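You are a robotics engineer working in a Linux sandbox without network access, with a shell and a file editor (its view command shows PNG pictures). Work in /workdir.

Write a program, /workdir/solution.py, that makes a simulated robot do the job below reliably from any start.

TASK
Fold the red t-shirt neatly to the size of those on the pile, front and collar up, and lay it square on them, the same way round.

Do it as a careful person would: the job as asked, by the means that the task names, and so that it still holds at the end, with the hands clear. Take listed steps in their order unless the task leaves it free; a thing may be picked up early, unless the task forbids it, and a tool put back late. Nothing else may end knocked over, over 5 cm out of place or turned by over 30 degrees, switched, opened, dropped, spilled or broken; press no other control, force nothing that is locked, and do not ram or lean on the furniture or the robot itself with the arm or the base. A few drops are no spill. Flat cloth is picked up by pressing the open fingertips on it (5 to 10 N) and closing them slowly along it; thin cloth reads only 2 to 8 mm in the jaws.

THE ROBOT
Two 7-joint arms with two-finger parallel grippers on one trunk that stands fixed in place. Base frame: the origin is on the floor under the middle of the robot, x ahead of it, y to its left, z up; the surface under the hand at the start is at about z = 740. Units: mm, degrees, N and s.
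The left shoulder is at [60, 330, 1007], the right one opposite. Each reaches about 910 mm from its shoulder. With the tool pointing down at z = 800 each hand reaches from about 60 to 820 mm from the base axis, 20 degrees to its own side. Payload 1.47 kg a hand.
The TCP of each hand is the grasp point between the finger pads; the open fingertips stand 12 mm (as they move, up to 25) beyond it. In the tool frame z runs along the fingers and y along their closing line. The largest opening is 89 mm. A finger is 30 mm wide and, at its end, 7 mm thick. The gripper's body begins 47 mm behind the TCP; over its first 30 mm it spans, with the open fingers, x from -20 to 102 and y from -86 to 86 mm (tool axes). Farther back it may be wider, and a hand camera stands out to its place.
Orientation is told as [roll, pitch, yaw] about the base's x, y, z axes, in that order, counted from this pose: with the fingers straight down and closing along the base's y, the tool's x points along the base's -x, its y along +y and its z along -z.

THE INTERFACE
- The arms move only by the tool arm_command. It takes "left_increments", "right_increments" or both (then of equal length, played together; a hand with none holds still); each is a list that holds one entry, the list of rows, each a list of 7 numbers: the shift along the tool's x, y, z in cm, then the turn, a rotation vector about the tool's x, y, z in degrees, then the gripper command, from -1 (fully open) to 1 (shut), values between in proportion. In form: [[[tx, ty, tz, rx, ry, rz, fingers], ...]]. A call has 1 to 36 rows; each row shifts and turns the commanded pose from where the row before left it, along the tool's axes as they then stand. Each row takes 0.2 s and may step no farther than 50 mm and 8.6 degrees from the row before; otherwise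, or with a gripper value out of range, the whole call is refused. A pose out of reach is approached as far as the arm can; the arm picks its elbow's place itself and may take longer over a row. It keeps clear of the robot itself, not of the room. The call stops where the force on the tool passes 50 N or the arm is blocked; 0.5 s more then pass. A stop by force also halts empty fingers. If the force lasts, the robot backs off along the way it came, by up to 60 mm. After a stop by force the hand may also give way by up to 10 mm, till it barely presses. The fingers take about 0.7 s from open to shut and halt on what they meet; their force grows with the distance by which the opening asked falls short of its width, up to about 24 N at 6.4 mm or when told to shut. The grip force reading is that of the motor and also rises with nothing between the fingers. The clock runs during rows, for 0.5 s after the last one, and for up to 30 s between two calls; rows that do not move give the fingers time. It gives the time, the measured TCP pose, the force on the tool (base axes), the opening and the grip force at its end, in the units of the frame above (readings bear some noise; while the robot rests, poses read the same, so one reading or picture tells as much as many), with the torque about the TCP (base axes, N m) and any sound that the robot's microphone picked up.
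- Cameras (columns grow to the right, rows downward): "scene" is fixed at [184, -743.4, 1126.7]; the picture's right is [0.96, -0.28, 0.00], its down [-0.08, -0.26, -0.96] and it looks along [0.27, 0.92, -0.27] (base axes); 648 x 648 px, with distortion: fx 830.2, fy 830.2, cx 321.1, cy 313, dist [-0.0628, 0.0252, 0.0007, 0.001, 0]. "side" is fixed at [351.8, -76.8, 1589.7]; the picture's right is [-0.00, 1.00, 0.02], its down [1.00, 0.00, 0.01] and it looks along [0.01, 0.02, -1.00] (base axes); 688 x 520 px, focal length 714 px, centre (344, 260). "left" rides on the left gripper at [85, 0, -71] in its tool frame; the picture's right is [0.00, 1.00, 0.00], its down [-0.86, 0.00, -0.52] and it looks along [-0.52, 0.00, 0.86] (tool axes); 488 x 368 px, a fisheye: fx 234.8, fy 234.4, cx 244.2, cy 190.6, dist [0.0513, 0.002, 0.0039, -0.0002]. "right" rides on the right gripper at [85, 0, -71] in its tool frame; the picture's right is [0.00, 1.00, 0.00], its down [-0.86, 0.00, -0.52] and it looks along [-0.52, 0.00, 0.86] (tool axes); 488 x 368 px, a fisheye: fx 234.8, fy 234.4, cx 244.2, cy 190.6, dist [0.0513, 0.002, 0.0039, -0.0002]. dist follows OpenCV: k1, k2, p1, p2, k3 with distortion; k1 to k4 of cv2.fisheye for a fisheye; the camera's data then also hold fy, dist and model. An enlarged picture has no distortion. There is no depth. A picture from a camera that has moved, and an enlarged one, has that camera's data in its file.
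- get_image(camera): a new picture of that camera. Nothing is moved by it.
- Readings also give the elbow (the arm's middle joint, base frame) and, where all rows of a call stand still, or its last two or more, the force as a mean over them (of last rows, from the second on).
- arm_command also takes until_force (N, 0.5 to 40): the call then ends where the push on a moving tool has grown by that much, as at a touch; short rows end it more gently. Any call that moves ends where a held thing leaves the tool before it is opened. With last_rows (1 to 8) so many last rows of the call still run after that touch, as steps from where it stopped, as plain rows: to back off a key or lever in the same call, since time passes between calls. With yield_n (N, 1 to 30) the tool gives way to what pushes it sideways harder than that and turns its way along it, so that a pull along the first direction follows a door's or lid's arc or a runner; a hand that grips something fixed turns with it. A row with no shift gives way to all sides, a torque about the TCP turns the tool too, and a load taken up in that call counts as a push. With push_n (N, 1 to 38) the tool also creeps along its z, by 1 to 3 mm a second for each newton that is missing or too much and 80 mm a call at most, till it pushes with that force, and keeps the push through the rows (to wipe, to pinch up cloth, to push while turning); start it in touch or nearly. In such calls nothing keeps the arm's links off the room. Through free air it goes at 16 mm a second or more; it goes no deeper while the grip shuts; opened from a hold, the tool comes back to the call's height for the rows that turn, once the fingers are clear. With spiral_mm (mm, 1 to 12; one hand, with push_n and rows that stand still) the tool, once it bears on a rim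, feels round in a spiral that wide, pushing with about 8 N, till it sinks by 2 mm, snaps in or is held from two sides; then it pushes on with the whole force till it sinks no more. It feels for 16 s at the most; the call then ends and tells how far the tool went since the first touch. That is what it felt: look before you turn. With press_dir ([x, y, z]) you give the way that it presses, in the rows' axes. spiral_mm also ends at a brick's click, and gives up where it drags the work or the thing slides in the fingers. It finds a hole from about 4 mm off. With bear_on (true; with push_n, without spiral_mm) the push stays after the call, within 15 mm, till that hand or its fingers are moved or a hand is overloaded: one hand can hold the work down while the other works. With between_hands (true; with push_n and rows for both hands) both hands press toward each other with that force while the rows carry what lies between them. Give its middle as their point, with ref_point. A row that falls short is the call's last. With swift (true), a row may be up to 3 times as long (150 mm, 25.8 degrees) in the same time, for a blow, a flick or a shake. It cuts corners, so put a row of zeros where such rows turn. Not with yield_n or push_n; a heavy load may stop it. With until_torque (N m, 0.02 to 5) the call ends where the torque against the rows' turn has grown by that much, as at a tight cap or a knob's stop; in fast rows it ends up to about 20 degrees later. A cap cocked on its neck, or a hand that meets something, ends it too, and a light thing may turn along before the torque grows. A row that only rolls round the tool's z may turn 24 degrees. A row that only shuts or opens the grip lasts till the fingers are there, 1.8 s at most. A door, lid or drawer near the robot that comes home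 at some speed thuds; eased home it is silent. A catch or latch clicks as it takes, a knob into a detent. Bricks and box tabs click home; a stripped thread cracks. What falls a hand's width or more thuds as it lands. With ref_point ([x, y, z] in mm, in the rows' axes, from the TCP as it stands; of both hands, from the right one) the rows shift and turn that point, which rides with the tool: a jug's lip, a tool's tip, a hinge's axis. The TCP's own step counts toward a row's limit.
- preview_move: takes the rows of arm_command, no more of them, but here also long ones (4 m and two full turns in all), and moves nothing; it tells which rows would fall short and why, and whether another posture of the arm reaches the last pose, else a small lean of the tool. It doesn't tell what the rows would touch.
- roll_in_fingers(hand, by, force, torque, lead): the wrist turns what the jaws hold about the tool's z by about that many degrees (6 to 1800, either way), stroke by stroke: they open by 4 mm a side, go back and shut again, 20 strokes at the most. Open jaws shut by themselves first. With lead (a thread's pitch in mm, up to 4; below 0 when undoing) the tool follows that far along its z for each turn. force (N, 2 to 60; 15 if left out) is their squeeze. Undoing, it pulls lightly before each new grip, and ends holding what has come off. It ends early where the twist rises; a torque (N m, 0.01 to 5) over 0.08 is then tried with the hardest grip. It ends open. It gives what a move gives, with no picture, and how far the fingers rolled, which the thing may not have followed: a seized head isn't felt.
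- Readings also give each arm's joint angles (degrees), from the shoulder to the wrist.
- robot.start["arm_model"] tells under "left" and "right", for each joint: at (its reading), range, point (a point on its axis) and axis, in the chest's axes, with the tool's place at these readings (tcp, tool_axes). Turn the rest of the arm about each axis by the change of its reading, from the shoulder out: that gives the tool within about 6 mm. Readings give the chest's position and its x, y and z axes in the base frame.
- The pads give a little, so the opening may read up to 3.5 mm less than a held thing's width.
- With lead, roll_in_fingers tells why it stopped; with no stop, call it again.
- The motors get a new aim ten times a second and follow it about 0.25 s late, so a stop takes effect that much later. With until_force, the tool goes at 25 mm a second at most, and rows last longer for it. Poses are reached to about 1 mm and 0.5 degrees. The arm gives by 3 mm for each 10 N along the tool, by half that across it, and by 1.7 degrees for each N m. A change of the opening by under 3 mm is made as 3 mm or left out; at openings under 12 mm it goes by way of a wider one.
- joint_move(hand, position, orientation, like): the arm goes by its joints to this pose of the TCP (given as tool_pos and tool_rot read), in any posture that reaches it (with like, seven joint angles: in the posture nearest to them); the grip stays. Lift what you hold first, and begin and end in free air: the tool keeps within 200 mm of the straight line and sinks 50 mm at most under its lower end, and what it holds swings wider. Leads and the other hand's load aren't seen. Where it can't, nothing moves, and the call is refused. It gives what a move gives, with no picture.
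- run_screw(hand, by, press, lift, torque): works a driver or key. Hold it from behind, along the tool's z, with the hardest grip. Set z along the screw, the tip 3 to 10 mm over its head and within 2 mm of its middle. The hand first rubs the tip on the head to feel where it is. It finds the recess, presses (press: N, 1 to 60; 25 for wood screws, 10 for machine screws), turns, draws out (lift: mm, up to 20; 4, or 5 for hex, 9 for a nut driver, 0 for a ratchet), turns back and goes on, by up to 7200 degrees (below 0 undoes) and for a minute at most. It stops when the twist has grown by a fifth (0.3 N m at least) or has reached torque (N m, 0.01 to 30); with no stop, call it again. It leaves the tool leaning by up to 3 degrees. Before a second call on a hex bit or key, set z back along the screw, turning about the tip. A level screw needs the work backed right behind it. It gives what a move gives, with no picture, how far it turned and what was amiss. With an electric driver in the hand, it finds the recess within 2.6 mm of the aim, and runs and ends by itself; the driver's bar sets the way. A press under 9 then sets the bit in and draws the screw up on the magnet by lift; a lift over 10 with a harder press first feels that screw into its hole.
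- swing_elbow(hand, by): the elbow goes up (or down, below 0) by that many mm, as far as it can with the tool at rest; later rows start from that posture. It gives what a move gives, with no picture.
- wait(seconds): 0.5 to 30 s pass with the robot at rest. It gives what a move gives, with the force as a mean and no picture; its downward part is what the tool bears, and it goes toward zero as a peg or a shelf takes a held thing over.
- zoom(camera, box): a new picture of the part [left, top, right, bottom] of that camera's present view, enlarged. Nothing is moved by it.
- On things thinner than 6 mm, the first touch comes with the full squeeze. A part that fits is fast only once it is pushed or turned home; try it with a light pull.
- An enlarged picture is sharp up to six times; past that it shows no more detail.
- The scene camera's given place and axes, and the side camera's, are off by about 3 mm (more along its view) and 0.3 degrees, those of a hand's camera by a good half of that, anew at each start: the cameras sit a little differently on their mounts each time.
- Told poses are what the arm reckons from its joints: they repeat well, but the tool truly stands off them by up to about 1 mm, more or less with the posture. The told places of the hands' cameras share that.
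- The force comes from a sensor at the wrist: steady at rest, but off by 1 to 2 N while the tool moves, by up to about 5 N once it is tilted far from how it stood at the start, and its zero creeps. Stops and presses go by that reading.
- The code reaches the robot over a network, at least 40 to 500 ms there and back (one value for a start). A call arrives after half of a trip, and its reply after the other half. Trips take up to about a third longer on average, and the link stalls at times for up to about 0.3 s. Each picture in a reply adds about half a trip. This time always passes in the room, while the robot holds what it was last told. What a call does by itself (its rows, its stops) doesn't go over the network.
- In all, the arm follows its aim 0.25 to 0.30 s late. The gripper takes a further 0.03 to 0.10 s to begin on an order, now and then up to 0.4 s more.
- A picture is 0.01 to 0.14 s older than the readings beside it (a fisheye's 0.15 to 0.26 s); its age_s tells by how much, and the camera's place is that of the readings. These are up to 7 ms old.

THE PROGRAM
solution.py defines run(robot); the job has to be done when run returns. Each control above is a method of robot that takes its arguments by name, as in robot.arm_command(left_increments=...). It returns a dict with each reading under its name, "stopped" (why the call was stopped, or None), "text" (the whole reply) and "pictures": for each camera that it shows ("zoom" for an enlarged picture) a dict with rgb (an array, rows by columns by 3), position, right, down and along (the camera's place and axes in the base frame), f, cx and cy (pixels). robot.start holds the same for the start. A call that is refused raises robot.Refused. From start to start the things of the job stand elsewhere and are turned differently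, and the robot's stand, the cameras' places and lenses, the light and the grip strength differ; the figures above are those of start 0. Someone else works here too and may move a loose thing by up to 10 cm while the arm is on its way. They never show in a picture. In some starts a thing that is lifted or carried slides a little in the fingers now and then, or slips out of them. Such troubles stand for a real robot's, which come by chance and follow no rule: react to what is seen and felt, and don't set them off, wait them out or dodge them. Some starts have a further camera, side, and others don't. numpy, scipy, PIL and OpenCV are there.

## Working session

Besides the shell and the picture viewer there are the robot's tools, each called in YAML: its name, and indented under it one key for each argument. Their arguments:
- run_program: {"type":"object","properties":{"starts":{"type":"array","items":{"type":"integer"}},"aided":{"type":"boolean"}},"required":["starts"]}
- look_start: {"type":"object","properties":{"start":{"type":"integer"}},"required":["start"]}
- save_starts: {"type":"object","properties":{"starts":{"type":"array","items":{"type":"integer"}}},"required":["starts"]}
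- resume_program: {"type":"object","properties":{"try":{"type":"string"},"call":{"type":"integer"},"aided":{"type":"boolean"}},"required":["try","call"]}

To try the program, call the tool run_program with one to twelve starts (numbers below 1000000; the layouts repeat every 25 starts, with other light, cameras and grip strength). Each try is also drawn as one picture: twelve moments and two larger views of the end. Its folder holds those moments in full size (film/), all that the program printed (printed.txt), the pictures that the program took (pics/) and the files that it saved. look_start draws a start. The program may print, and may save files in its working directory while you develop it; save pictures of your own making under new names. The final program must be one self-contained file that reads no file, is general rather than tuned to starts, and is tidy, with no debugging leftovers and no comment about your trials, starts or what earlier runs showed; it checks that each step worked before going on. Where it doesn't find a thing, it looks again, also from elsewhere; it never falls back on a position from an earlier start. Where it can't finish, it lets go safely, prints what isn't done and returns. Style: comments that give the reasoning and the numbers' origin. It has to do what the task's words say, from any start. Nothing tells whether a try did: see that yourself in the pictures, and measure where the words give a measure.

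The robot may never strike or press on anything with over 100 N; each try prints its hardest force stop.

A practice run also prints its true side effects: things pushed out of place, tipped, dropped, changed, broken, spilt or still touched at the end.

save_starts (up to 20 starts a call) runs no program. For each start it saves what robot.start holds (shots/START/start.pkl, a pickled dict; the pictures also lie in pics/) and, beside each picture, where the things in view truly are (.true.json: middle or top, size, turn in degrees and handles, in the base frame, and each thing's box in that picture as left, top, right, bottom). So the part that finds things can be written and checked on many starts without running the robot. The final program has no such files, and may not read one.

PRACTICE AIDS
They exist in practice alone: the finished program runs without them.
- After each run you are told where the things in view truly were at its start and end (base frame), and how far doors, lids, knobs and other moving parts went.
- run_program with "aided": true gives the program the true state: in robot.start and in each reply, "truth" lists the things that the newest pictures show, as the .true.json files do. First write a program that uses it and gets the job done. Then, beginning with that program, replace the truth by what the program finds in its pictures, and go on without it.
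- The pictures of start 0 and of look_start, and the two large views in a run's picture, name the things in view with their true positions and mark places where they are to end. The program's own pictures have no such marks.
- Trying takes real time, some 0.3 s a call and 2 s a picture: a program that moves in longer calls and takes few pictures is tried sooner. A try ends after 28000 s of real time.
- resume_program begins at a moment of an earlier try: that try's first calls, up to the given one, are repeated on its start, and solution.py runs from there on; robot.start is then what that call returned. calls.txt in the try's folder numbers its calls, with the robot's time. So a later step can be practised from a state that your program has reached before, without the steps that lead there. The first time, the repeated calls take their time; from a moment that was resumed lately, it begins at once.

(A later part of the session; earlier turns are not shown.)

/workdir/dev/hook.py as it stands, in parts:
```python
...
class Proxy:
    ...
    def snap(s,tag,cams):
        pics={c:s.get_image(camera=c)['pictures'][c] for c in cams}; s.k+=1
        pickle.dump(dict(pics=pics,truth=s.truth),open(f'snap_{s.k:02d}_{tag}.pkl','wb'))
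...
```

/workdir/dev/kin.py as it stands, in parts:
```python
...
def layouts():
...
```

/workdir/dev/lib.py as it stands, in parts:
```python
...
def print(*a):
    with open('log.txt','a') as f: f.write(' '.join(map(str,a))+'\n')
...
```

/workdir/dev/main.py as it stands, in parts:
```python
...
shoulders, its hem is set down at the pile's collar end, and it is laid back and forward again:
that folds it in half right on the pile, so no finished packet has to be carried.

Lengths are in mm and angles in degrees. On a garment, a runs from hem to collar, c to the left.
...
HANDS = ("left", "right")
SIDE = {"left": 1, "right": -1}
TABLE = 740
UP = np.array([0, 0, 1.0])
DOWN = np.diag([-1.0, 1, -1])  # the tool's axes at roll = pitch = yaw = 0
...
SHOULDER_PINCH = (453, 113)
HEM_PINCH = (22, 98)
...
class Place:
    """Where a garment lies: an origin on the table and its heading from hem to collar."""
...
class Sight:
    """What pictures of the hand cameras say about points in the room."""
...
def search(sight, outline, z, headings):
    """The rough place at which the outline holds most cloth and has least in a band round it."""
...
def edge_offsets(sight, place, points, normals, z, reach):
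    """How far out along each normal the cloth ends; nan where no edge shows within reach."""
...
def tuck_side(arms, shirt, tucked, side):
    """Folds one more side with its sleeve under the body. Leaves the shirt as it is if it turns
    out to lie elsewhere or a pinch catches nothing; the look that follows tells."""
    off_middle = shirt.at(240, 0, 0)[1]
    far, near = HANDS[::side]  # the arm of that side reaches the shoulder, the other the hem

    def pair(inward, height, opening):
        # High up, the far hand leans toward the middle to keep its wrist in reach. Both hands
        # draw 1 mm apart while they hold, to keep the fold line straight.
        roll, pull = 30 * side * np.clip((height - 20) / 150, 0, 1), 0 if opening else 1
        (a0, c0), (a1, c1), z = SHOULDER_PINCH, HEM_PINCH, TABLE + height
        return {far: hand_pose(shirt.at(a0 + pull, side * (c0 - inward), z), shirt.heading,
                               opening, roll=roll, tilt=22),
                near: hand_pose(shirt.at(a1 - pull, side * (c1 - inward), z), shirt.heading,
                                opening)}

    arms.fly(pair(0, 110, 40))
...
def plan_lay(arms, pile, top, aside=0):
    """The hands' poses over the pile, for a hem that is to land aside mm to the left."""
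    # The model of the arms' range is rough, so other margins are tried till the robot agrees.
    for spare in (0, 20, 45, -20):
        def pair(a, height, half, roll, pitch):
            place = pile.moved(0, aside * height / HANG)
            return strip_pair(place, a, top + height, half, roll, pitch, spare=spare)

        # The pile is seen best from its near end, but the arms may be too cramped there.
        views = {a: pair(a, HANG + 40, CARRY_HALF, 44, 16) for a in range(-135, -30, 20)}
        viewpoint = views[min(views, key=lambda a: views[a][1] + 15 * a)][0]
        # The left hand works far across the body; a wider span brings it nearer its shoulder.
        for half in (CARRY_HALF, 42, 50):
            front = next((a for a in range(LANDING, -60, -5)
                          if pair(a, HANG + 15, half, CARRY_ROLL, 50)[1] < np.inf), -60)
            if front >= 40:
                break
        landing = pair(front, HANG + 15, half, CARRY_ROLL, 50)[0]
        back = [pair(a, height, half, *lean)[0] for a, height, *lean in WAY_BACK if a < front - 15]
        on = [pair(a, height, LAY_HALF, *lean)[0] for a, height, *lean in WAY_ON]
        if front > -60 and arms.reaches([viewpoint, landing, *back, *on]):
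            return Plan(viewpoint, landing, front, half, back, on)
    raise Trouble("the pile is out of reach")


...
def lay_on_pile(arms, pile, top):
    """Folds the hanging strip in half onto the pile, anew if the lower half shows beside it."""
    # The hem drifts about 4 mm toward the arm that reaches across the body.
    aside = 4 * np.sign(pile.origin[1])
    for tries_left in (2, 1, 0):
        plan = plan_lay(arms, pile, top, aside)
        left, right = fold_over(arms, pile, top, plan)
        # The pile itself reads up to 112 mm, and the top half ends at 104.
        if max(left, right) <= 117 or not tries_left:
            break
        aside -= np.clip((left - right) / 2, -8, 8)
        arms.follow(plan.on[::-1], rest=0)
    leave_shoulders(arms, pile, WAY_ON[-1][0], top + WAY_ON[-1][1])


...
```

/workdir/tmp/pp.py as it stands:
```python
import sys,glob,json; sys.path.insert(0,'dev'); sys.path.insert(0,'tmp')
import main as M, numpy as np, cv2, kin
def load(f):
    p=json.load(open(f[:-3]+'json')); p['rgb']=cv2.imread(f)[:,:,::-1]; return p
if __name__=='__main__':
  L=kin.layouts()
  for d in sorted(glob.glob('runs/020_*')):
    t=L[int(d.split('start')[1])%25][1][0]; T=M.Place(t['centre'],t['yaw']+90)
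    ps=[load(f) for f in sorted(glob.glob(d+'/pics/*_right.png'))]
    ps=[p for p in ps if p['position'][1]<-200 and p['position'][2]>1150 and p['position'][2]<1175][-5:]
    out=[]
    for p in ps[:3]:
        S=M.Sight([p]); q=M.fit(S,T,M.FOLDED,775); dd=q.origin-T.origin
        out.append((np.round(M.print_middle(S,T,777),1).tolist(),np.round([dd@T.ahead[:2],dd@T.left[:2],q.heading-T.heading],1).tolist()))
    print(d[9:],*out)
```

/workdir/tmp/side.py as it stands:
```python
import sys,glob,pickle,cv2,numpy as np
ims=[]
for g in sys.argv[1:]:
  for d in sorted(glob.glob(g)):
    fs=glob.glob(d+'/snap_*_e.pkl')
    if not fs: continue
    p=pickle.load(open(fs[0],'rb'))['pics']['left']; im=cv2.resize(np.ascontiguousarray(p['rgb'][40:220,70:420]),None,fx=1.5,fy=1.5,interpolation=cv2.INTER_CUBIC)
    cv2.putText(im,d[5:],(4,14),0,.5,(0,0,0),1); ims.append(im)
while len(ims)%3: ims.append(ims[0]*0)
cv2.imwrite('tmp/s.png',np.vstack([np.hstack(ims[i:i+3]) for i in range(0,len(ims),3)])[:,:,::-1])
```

run_program:
  starts: [99000,99025,99010,99013,99011,99022,99008,99020,99003,99019,99014,99006]
  aided: true

```text
start 99000: the program ran to its end; ended at 249 s after 128 calls; force stops 0; side effects: none; picture: runs/027_start99000/film.png
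truly, at the start (base frame, mm): red t-shirt middle [487.0, -90.0, 742.0], its own corners (two of the hem, then the upper outer ends) [[227.0, 92.0, 742.0], [227.0, -272.0, 743.0], [614.0, -364.0, 743.0], [614.0, 185.0, 743.0]], the middle of its top edge [711.0, -90.0, 742.0], 100% lying open; folded red t-shirt middle [465.0, -513.0, 771.0], turned -97.0 degrees; folded red t-shirt middle [474.0, -516.0, 750.0], turned -100.0 degrees
truly, at the end (base frame, mm): red t-shirt middle [440.0, -515.0, 795.0], its own corners (two of the hem, then the upper outer ends) [[534.0, -495.0, 789.0], [508.0, -569.0, 790.0], [414.0, -557.0, 790.0], [433.0, -457.0, 790.0]], the middle of its top edge [571.0, -531.0, 783.0], 30% lying open; folded red t-shirt middle [465.0, -513.0, 771.0], turned -97.0 degrees; folded red t-shirt middle [474.0, -516.0, 750.0], turned -100.0 degrees
The shirt lies folded on the pile.

start 99025: the program ran to its end; ended at 232 s after 128 calls; force stops 0; side effects: none; picture: runs/027_start99025/film.png
truly, at the start (base frame, mm): red t-shirt middle [487.0, -90.0, 742.0], its own corners (two of the hem, then the upper outer ends) [[227.0, 92.0, 742.0], [227.0, -272.0, 743.0], [614.0, -364.0, 743.0], [614.0, 185.0, 743.0]], the middle of its top edge [711.0, -90.0, 742.0], 100% lying open; folded red t-shirt middle [465.0, -513.0, 771.0], turned -97.0 degrees; folded red t-shirt middle [474.0, -516.0, 750.0], turned -100.0 degrees
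truly, at the end (base frame, mm): red t-shirt middle [447.0, -511.0, 794.0], its own corners (two of the hem, then the upper outer ends) [[537.0, -473.0, 786.0], [524.0, -566.0, 788.0], [424.0, -568.0, 790.0], [460.0, -446.0, 790.0]], the middle of its top edge [577.0, -532.0, 783.0], 30% lying open; folded red t-shirt middle [465.0, -513.0, 771.0], turned -97.0 degrees; folded red t-shirt middle [474.0, -516.0, 750.0], turned -100.0 degrees
The shirt lies folded on the pile.

start 99010: the program ran to its end; ended at 237 s after 130 calls; force stops 0; side effects: none; picture: runs/027_start99010/film.png
truly, at the start (base frame, mm): red t-shirt middle [498.0, 42.0, 742.0], its own corners (two of the hem, then the upper outer ends) [[244.0, 233.0, 742.0], [233.0, -132.0, 743.0], [616.0, -236.0, 743.0], [634.0, 312.0, 743.0]], the middle of its top edge [722.0, 35.0, 742.0], 100% lying open
truly, at the end (base frame, mm): red t-shirt middle [537.0, -428.0, 795.0], its own corners (two of the hem, then the upper outer ends) [[650.0, -403.0, 793.0], [622.0, -500.0, 787.0], [502.0, -467.0, 792.0], [525.0, -378.0, 792.0]], the middle of its top edge [660.0, -459.0, 783.0], 29% lying open; folded red t-shirt middle [546.0, -434.0, 771.0], turned -105.0 degrees; folded red t-shirt middle [556.0, -436.0, 750.0], turned -107.0 degrees
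The shirt lies folded on the pile.

start 99013: the program ran to its end; ended at 214 s after 130 calls; force stops 0; side effects: none; picture: runs/027_start99013/film.png
truly, at the start (base frame, mm): red t-shirt middle [482.0, -8.0, 742.0], its own corners (two of the hem, then the upper outer ends) [[217.0, 167.0, 742.0], [228.0, -198.0, 743.0], [618.0, -278.0, 743.0], [600.0, 271.0, 743.0]], the middle of its top edge [706.0, 0.0, 742.0], 100% lying open; folded red t-shirt middle [521.0, -482.0, 771.0], turned -80.0 degrees; folded red t-shirt middle [533.0, -470.0, 750.0], turned -83.0 degrees
truly, at the end (base frame, mm): red t-shirt middle [508.0, -485.0, 794.0], its own corners (two of the hem, then the upper outer ends) [[587.0, -369.0, 787.0], [598.0, -508.0, 792.0], [514.0, -536.0, 790.0], [475.0, -407.0, 790.0]], the middle of its top edge [632.0, -458.0, 783.0], 30% lying open; folded red t-shirt middle [521.0, -482.0, 771.0], turned -80.0 degrees; folded red t-shirt middle [533.0, -470.0, 750.0], turned -83.0 degrees
The shirt lies folded on the pile.

start 99011: the program ran to its end; ended at 231 s after 130 calls; force stops 0; side effects: none; picture: runs/027_start99011/film.png
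truly, at the start (base frame, mm): red t-shirt middle [484.0, -63.0, 742.0], its own corners (two of the hem, then the upper outer ends) [[222.0, 117.0, 742.0], [226.0, -248.0, 743.0], [614.0, -336.0, 743.0], [608.0, 213.0, 743.0]], the middle of its top edge [708.0, -60.0, 742.0], 100% lying open; folded red t-shirt middle [432.0, -511.0, 771.0], turned -76.0 degrees; folded red t-shirt middle [442.0, -498.0, 750.0], turned -79.0 degrees
truly, at the end (base frame, mm): red t-shirt middle [422.0, -526.0, 795.0], its own corners (two of the hem, then the upper outer ends) [[502.0, -486.0, 796.0], [520.0, -540.0, 787.0], [411.0, -573.0, 790.0], [388.0, -484.0, 791.0]], the middle of its top edge [542.0, -492.0, 783.0], 28% lying open; folded red t-shirt middle [432.0, -511.0, 771.0], turned -76.0 degrees; folded red t-shirt middle [442.0, -498.0, 750.0], turned -79.0 degrees
The shirt lies folded on the pile.

start 99022: the program ran to its end; ended at 206 s after 129 calls; force stops 0; side effects: none; picture: runs/027_start99022/film.png
truly, at the start (base frame, mm): red t-shirt middle [470.0, -11.0, 742.0], its own corners (two of the hem, then the upper outer ends) [[212.0, 174.0, 742.0], [209.0, -191.0, 743.0], [594.0, -287.0, 743.0], [599.0, 262.0, 743.0]], the middle of its top edge [694.0, -13.0, 742.0], 100% lying open; folded red t-shirt middle [361.0, -476.0, 771.0], turned -94.0 degrees; folded red t-shirt middle [370.0, -477.0, 750.0], turned -97.0 degrees
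truly, at the end (base frame, mm): red t-shirt middle [356.0, -478.0, 795.0], its own corners (two of the hem, then the upper outer ends) [[468.0, -446.0, 786.0], [463.0, -528.0, 787.0], [325.0, -508.0, 794.0], [324.0, -425.0, 793.0]], the middle of its top edge [479.0, -487.0, 782.0], 28% lying open; folded red t-shirt middle [361.0, -476.0, 771.0], turned -94.0 degrees; folded red t-shirt middle [370.0, -477.0, 750.0], turned -97.0 degrees
The shirt lies folded on the pile.

start 99008: the program ran to its end; ended at 206 s after 129 calls; force stops 0; side effects: none; picture: runs/027_start99008/film.png
truly, at the start (base frame, mm): red t-shirt middle [529.0, 61.0, 742.0], its own corners (two of the hem, then the upper outer ends) [[251.0, 214.0, 742.0], [291.0, -149.0, 743.0], [685.0, -198.0, 743.0], [625.0, 348.0, 742.0]], the middle of its top edge [752.0, 86.0, 742.0], 100% lying open; folded red t-shirt middle [372.0, -420.0, 771.0], turned -81.0 degrees; folded red t-shirt middle [384.0, -409.0, 750.0], turned -84.0 degrees
truly, at the end (base frame, mm): red t-shirt middle [363.0, -413.0, 794.0], its own corners (two of the hem, then the upper outer ends) [[465.0, -346.0, 789.0], [480.0, -450.0, 789.0], [342.0, -463.0, 791.0], [334.0, -391.0, 786.0]], the middle of its top edge [483.0, -398.0, 783.0], 28% lying open; folded red t-shirt middle [372.0, -420.0, 771.0], turned -81.0 degrees; folded red t-shirt middle [384.0, -409.0, 750.0], turned -84.0 degrees
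The shirt lies folded on the pile.

start 99020: the program ran to its end; ended at 259 s after 129 calls; force stops 0; side effects: none; picture: runs/027_start99020/film.png
truly, at the start (base frame, mm): red t-shirt middle [497.0, 132.0, 742.0], its own corners (two of the hem, then the upper outer ends) [[239.0, 317.0, 742.0], [236.0, -48.0, 743.0], [621.0, -144.0, 743.0], [626.0, 405.0, 743.0]], the middle of its top edge [721.0, 130.0, 742.0], 100% lying open; folded red t-shirt middle [375.0, -321.0, 771.0], turned -106.0 degrees; folded red t-shirt middle [385.0, -321.0, 750.0], turned -109.0 degrees
truly, at the end (base frame, mm): red t-shirt middle [367.0, -311.0, 794.0], its own corners (two of the hem, then the upper outer ends) [[487.0, -295.0, 788.0], [453.0, -392.0, 788.0], [328.0, -368.0, 791.0], [362.0, -258.0, 791.0]], the middle of its top edge [489.0, -342.0, 783.0], 29% lying open; folded red t-shirt middle [375.0, -321.0, 771.0], turned -106.0 degrees; folded red t-shirt middle [385.0, -321.0, 750.0], turned -109.0 degrees
The shirt lies folded on the pile.

start 99003: the program ran to its end; ended at 236 s after 129 calls; force stops 0; side effects: none; picture: runs/027_start99003/film.png
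truly, at the start (base frame, mm): red t-shirt middle [522.0, 91.0, 742.0], its own corners (two of the hem, then the upper outer ends) [[260.0, 271.0, 742.0], [264.0, -94.0, 743.0], [652.0, -182.0, 743.0], [646.0, 367.0, 743.0]], the middle of its top edge [746.0, 94.0, 742.0], 100% lying open; folded red t-shirt middle [432.0, -365.0, 771.0], turned -101.0 degrees; folded red t-shirt middle [441.0, -368.0, 750.0], turned -104.0 degrees
truly, at the end (base frame, mm): red t-shirt middle [428.0, -366.0, 794.0], its own corners (two of the hem, then the upper outer ends) [[542.0, -348.0, 788.0], [522.0, -435.0, 788.0], [402.0, -424.0, 790.0], [427.0, -305.0, 790.0]], the middle of its top edge [552.0, -376.0, 782.0], 28% lying open; folded red t-shirt middle [432.0, -365.0, 771.0], turned -101.0 degrees; folded red t-shirt middle [441.0, -368.0, 750.0], turned -104.0 degrees
The shirt lies folded on the pile.

start 99019: the program ran to its end; ended at 291 s after 151 calls; force stops 0; side effects: none; picture: runs/027_start99019/film.png
truly, at the start (base frame, mm): red t-shirt middle [500.0, 43.0, 742.0], its own corners (two of the hem, then the upper outer ends) [[233.0, 214.0, 742.0], [248.0, -150.0, 743.0], [638.0, -226.0, 743.0], [616.0, 322.0, 743.0]], the middle of its top edge [724.0, 52.0, 742.0], 100% lying open; folded red t-shirt middle [344.0, -318.0, 771.0], turned -87.0 degrees; folded red t-shirt middle [354.0, -312.0, 750.0], turned -90.0 degrees
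truly, at the end (base frame, mm): red t-shirt middle [333.0, -308.0, 794.0], its own corners (two of the hem, then the upper outer ends) [[442.0, -243.0, 789.0], [447.0, -360.0, 788.0], [303.0, -366.0, 790.0], [311.0, -264.0, 791.0]], the middle of its top edge [458.0, -307.0, 783.0], 28% lying open; folded red t-shirt middle [344.0, -318.0, 771.0], turned -87.0 degrees; folded red t-shirt middle [354.0, -312.0, 750.0], turned -90.0 degrees
The shirt lies folded on the pile.

start 99014: the program ran to its end; ended at 224 s after 129 calls; force stops 0; side effects: none; picture: runs/027_start99014/film.png
truly, at the start (base frame, mm): red t-shirt middle [496.0, 172.0, 742.0], its own corners (two of the hem, then the upper outer ends) [[263.0, 387.0, 742.0], [214.0, 26.0, 743.0], [585.0, -117.0, 743.0], [658.0, 427.0, 743.0]], the middle of its top edge [718.0, 142.0, 742.0], 100% lying open; folded red t-shirt middle [544.0, -335.0, 771.0], turned -71.0 degrees; folded red t-shirt middle [553.0, -322.0, 750.0], turned -74.0 degrees
truly, at the end (base frame, mm): red t-shirt middle [527.0, -336.0, 794.0], its own corners (two of the hem, then the upper outer ends) [[617.0, -258.0, 791.0], [646.0, -369.0, 790.0], [532.0, -389.0, 790.0], [473.0, -301.0, 791.0]], the middle of its top edge [649.0, -286.0, 783.0], 29% lying open; folded red t-shirt middle [544.0, -335.0, 771.0], turned -71.0 degrees; folded red t-shirt middle [553.0, -322.0, 750.0], turned -74.0 degrees
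The shirt lies folded on the pile.

start 99006: the program ran to its end; ended at 217 s after 134 calls; force stops 0; side effects: none; picture: runs/027_start99006/film.png
truly, at the start (base frame, mm): red t-shirt middle [465.0, 47.0, 742.0], its own corners (two of the hem, then the upper outer ends) [[203.0, 226.0, 742.0], [208.0, -139.0, 743.0], [596.0, -225.0, 743.0], [588.0, 324.0, 742.0]], the middle of its top edge [689.0, 51.0, 742.0], 100% lying open; folded red t-shirt middle [455.0, -434.0, 771.0], turned -90.0 degrees; folded red t-shirt middle [464.0, -430.0, 750.0], turned -92.0 degrees
truly, at the end (base frame, mm): red t-shirt middle [446.0, -428.0, 793.0], its own corners (two of the hem, then the upper outer ends) [[558.0, -376.0, 789.0], [553.0, -479.0, 788.0], [425.0, -483.0, 790.0], [428.0, -356.0, 790.0]], the middle of its top edge [574.0, -421.0, 782.0], 29% lying open; folded red t-shirt middle [455.0, -434.0, 771.0], turned -90.0 degrees; folded red t-shirt middle [464.0, -430.0, 750.0], turned -92.0 degrees
The shirt lies folded on the pile.
```

```bash
cd /workdir; for d in runs/027_*; do echo ${d:9} $(grep SHOT $d/log.txt | cut -d' ' -f3) $(grep -E "LAND|^END" $d/log.txt | sed -E "s/\{'hem': //; s/\.[0-9]//g; s/'neck'://"); done; python tmp/st.py 027 2; python tmp/fin.py 027; python tmp/side.py 'runs/027_*'
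```

```text
start99000 42.0 38.0 LAND -6 50 [111, 111] [[66, 25], [50, -48]], [107, -5]} END [] [[65, 25], [49, -50]], [107, -5]} END [] [[65, 25], [49, -51]], [107, -5]}
start99003 41.0 36.0 LAND 124 32 [105, 115] [[101, 36], [98, -56]], [109, 4]} END [] [[102, 33], [99, -54]], [116, 8]} END [] [[102, 34], [99, -54]], [117, 8]}
start99006 44.0 33.0 LAND 124 32 [105, 105] [[105, 52], [97, -49]], [111, 6]} END [] [[105, 51], [98, -51]], [118, 6]} END [] [[103, 52], [97, -50]], [118, 7]}
start99008 44.0 35.0 LAND 124 32 [113, 106] [[102, 53], [100, -48]], [114, 2]} END [] [[101, 58], [101, -48]], [112, 4]} END [] [[102, 57], [101, -47]], [112, 3]}
start99010 43.0 34.0 LAND 19 50 [108, 105] [[92, 53], [85, -47]], [109, 2]} END [] [[92, 56], [87, -47]], [114, 1]} END [] [[92, 53], [88, -47]], [115, 1]}
start99011 41.0 33.0 LAND 69 42 [111, 113] [[74, 9], [79, -45]], [110, -6]} END [] [[75, 7], [79, -47]], [109, -8]} END [] [[75, 8], [79, -48]], [112, -7]}
start99013 47.0 38.0 LAND 24 50 [116, 107] [[82, 87], [69, -36]], [107, -2]} END [] [[84, 94], [69, -42]], [110, 0]} END [] [[84, 96], [69, -42]], [112, 1]}
start99014 42.0 35.0 LAND 124 32 [106, 115] [[96, 41], [85, -64]], [107, 5]} END [] [[95, 45], [86, -66]], [114, 8]} END [] [[96, 47], [87, -67]], [117, 10]}
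start99019 49.0 42.0 LAND 124 32 [106, 127] [[96, 41], [88, -104]], [107, 7]} LAND 124 32 [112, 119] [[100, 47], [104, -86]], [107, 7]} LAND 124 32 [118, 107] [[102, 68], [103, -50]], [106, 8]} END [] [[103, 68], [103, -49]], [113, 3]} END [] [[103, 68], [102, -48]], [116, 4]}
start99020 43.0 38.0 LAND 124 32 [104, 108] [[102, 49], [94, -52]], [109, 8]} END [] [[100, 49], [94, -51]], [112, 7]} END [] [[100, 51], [94, -51]], [115, 6]}
start99022 42.0 36.0 LAND 124 32 [108, 108] [[104, 35], [106, -45]], [111, -7]} END [] [[104, 34], [104, -48]], [116, -5]} END [] [[104, 34], [105, -47]], [118, -5]}
start99025 45.0 40.0 LAND -1 50 [113, 109] [[68, 45], [66, -46]], [107, -2]} END [] [[65, 49], [66, -46]], [112, -5]} END [] [[65, 47], [65, -46]], [113, -5]}
t99000 {} p5=16 p50=30 p98=43 sd=8.0 sl=20 | p5=17 p50=28 p98=39 sd=6.1 sl=16
t99003 {} p5=15 p50=28 p98=40 sd=7.9 sl=20 | p5=16 p50=27 p98=37 sd=6.4 sl=17
t99006 {} p5=7 p50=22 p98=38 sd=10.2 sl=23 | p5=6 p50=20 p98=30 sd=8.0 sl=18
t99008 {} p5=15 p50=27 p98=42 sd=9.1 sl=21 | p5=14 p50=24 p98=35 sd=7.1 sl=18
t99010 {} p5=14 p50=29 p98=39 sd=7.6 sl=19 | p5=16 p50=27 p98=33 sd=5.4 sl=15
t99011 {} p5=11 p50=27 p98=38 sd=8.6 sl=24 | p5=13 p50=25 p98=32 sd=6.2 sl=19
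t99013 {} p5=12 p50=26 p98=46 sd=10.1 sl=22 | p5=12 p50=24 p98=37 sd=7.8 sl=18
t99014 {} p5=12 p50=26 p98=40 sd=8.7 sl=21 | p5=12 p50=24 p98=33 sd=6.7 sl=16
t99019 {} p5=15 p50=30 p98=46 sd=8.9 sl=24 | p5=15 p50=27 p98=42 sd=7.3 sl=20
t99020 {} p5=11 p50=24 p98=40 sd=8.4 sl=20 | p5=9 p50=22 p98=33 sd=7.2 sl=17
t99022 {} p5=12 p50=27 p98=40 sd=9.2 sl=22 | p5=15 p50=27 p98=34 sd=6.3 sl=16
t99025 {} p5=11 p50=25 p98=43 sd=9.5 sl=21 | p5=11 p50=24 p98=41 sd=8.7 sl=20
```

View /workdir/tmp/o.png

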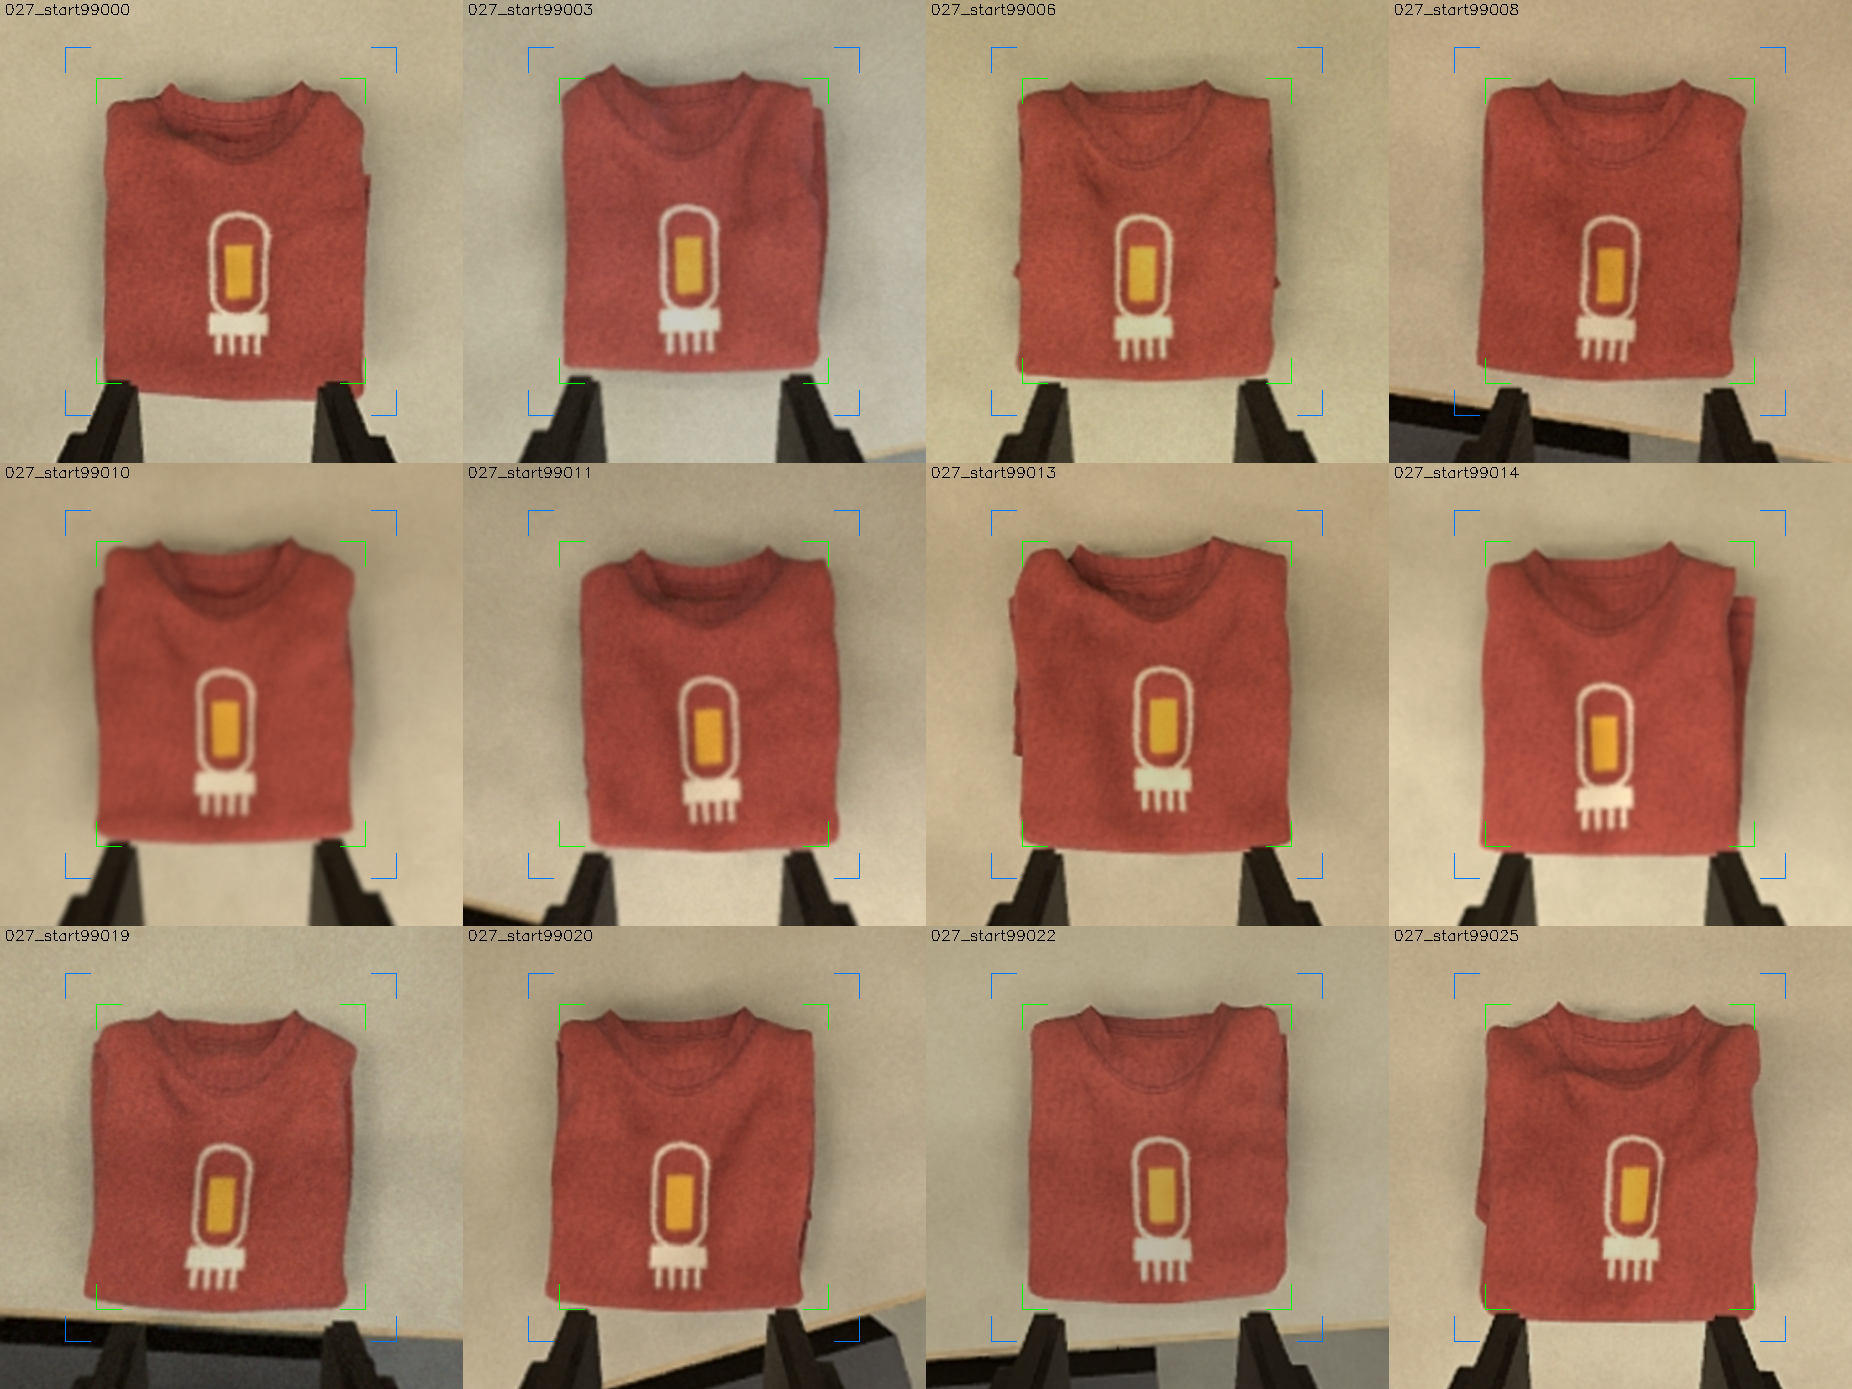

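View /workdir/tmp/s.png

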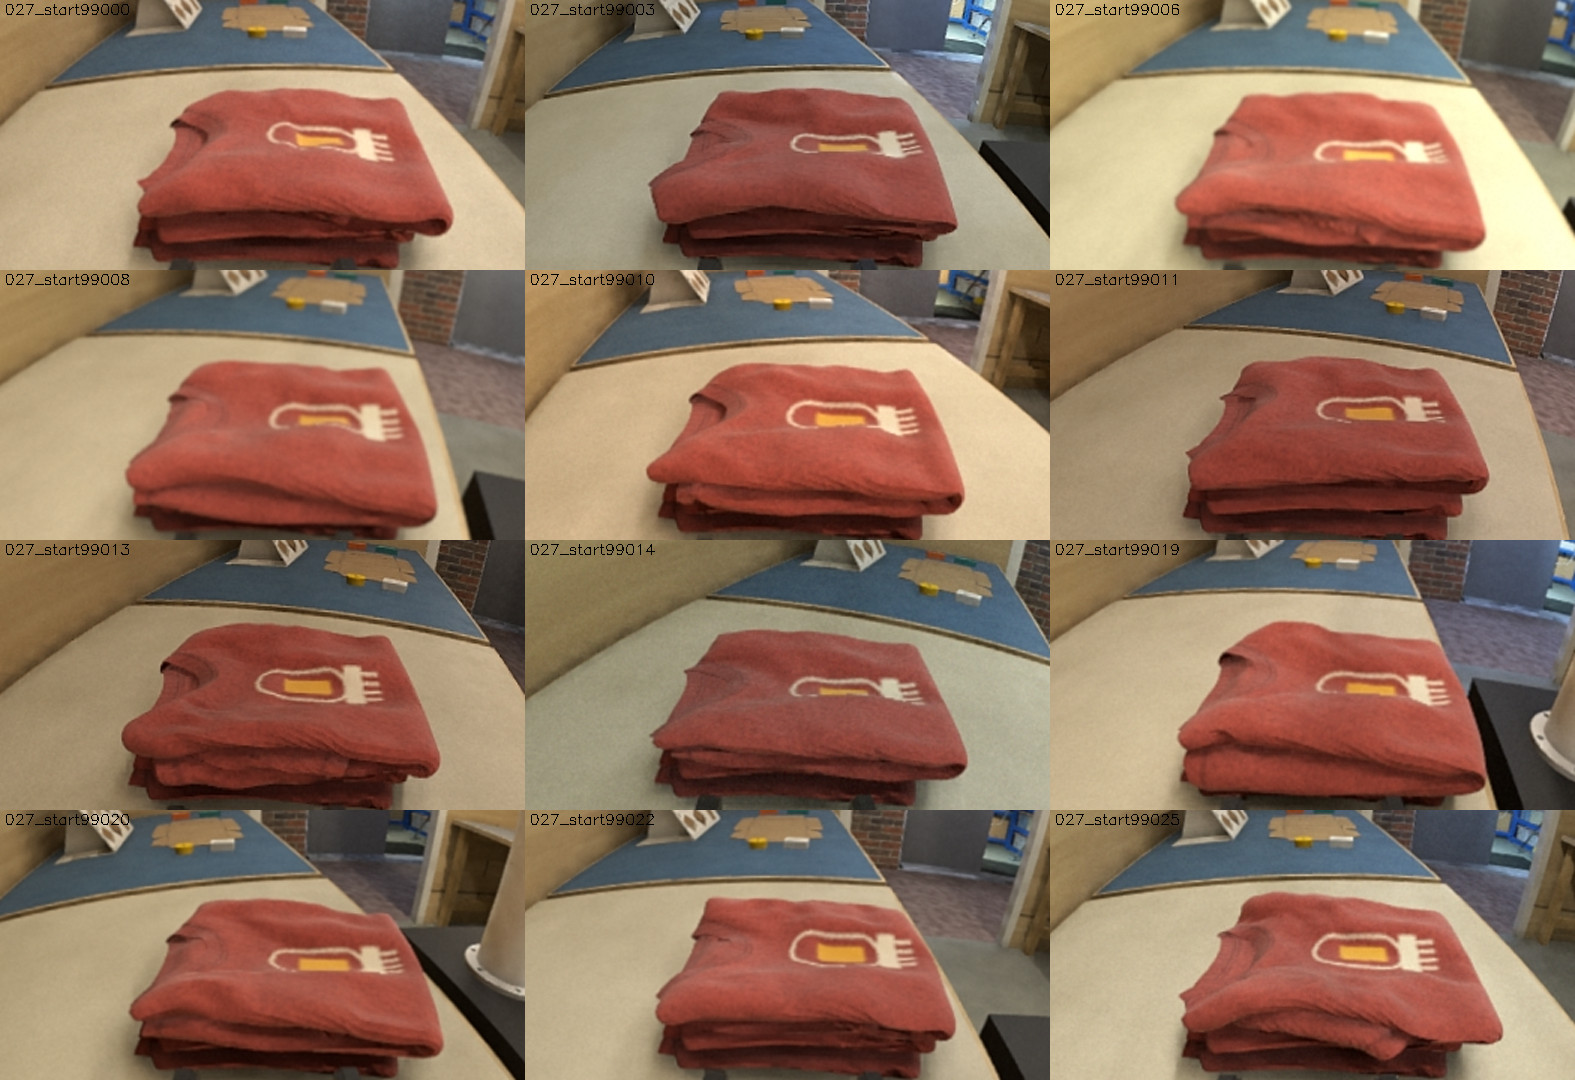

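```bash
cd /workdir && cat > tmp/asym.py <<'E'
import sys,glob,re,pickle; sys.path.insert(0,'tmp'); sys.path.insert(0,'dev')
import numpy as np, main as m
from pp import load,kin
L=kin.layouts(); R={1:[],-1:[]}
for d in sorted(sum([glob.glob(f'runs/{r}_*') for r in sys.argv[1:]],[])):
    log=open(d+'/log.txt').read(); S=re.findall(r"SHIRT (\[.*?\]) (\S+) (\(.*?\)) (.*)",log)
    first=eval(S[1][2])[0]; t=eval(S[2][3]); strip=m.Place(eval(S[2][0]),float(S[2][1]))
    # strip edges from the close look
    ls=sorted(glob.glob(d+'/pics/*_left.png')); lp=ls[6]; rp=sorted(glob.glob(d+'/pics/*_right.png')); rp=[f for f in rp if f>lp][0]
    s=m.Sight([load(lp),load(rp)]); out=[]
    for a in (440,404,300,200,40):
        pts=np.array([(a+k,100*sd) for sd in (1,-1) for k in (-10,0,10)],float); n=np.repeat([(0,1),(0,-1)],3,0)
        e=100+np.nanmedian(m.edge_offsets(s,strip,pts,n,746,25).reshape(2,3),axis=1); out+=[e[0]-t['neck'][1],e[1]+t['neck'][1]]
    # end: top half edges against the program's own pile place
    x,y,h,top=map(float,re.search(r"PILE (\S+) (\S+) (\S+) (\S+)",log).groups()); pile=m.Place((x,y),h)
    f=glob.glob(d+'/snap_*_s0.pkl')[0]; s=m.Sight([pickle.load(open(f,'rb'))['pics']['right']]); e2=[]
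    for a in (105,-90):
        pts=np.array([(a+k,100*sd) for sd in (1,-1) for k in (-4,0,4)],float)
        e=100+np.nanmedian(m.edge_offsets(s,pile,pts,n,top+20,25).reshape(2,3),axis=1); e2+=list(e)
    neck=eval(re.search(r"\nEND \[.*?\] (.*)",log)[1])['neck'][1]; pe=eval(re.search(r"PILE \S+ \S+ \S+ \S+ (.*)",log)[1] or 'None')
    row=[t['neck'][1]]+out+e2+[neck,pe[0][1] if pe else np.nan]; R[first].append(row)
np.set_printoptions(linewidth=200,suppress=True,precision=1)
print('neck | L R at 440 404 300 200 40 (from the neck line) | end L R at 105, -90 | end neck, pile err')
for k in R: print(k,len(R[k]),np.nanmean(R[k],0),'\n     sd',np.nanstd(R[k],0))
E
python tmp/asym.py 025 026 027 2>&1 | grep -v Warn
```

```text
  e=100+np.nanmedian(m.edge_offsets(s,strip,pts,n,746,25).reshape(2,3),axis=1); out+=[e[0]-t['neck'][1],e[1]+t['neck'][1]]
  e=100+np.nanmedian(m.edge_offsets(s,pile,pts,n,top+20,25).reshape(2,3),axis=1); e2+=list(e)
neck | L R at 440 404 300 200 40 (from the neck line) | end L R at 105, -90 | end neck, pile err
1 10 [ -3.4 112.8 105.1 111.9 103.1 105.3  98.2 103.2  94.4  97.3  89.7  99.9 104.8 102.7 107.2  -6.    1.2] 
     sd [3.3 2.3 2.7 2.1 2.8 2.6 3.3 3.4 4.4 0.  0.  8.8 8.9 6.3 4.2 4.1 1.5]
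-1 24 [  4.5 106.3 111.9 104.4 111.7  96.9 106.6  95.9 103.2  92.7  95.8 103.8 100.4 110.5 101.2   4.6   1.4] 
     sd [3.1 3.5 3.  3.5 3.1 3.3 3.2 3.4 3.7 6.1 0.6 3.1 6.1 4.  4.2 3.  1.6]
```

```bash
cd /workdir && cp dev/main.py dev/main27.py && python - <<'E'
s=open('dev/main.py').read()
def rep(a,b):
    global s
    assert s.count(a)==1,a
    s=s.replace(a,b)
rep('''    far, near = HANDS[::side]  # the arm of that side reaches the shoulder, the other the hem

''','''    far, near = HANDS[::side]  # the arm of that side reaches the shoulder, the other the hem
    # Pinched alike, the first side would come out 7 mm wider than the second.
    shoulder, hem = np.add([SHOULDER_PINCH, HEM_PINCH], (0, 3.5 if tucked else -3.5))

''')
rep("(a0, c0), (a1, c1), z = SHOULDER_PINCH, HEM_PINCH, TABLE + height","(a0, c0), (a1, c1), z = shoulder, hem, TABLE + height")
rep('''    # The hem drifts about 4 mm toward the arm that reaches across the body.
    aside = 4 * np.sign(pile.origin[1])''','''    # The hem drifts about 3 mm toward the arm that reaches across the body.
    aside = 3 * np.sign(pile.origin[1])''')
rep('''that folds it in half right on the pile, so no finished packet has to be carried.
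''','''that folds it in half right on the pile, so no finished packet has to be carried. Last, its edges
are patted flat.
''')
rep("TABLE = 740\n","TABLE = 740  # as given for the surface under the hands; the pinches feel for the exact height\n")
rep("        # The left hand works far across the body; a wider span brings it nearer its shoulder.","        # One hand works far across the body; a wider span brings it nearer its shoulder.")
open('dev/main.py','w').write(s)
E
awk 'length>100' dev/main.py; python - <<'E'
import ast,re
src=open('/workdir/dev/main.py').read(); t=ast.parse(src)
names={n.name for n in ast.walk(t) if isinstance(n,(ast.FunctionDef,ast.ClassDef))}|{x.id for n in ast.walk(t) if isinstance(n,(ast.Assign,ast.For)) for x in ast.walk(n) if isinstance(x,ast.Name) and isinstance(x.ctx,ast.Store)}|{a.asname or a.name for n in t.body if isinstance(n,(ast.Import,ast.ImportFrom)) for a in n.names}
print([n for n in names if len(re.findall(r'\b'+n+r'\b',src))<2])
for f in ast.walk(t):
    if isinstance(f,ast.FunctionDef):
        loads={x.id for x in ast.walk(f) if isinstance(x,ast.Name) and isinstance(x.ctx,ast.Load)}
        un=[a.arg for a in f.args.args if a.arg not in loads]+[x.id for x in ast.walk(f) if isinstance(x,ast.Name) and isinstance(x.ctx,ast.Store) and x.id not in loads and x.id!='_']
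        if un: print(f.name,un)
E
cat > dev/v28.py <<'E'
def variant(rng,robot):
    global pat_flat,inspect
    orig=inspect; pat=pat_flat
    def insp(arms,pile,top):
        out=orig(arms,pile,top); P.snap('s0',('right',)); log('SHOT s1',P.known['shirt']['top_z']-781); return out
    inspect=insp
    return {}
E
cat dev/main.py dev/hook.py dev/v28.py > solution.py
```

```text
['__call__']
```

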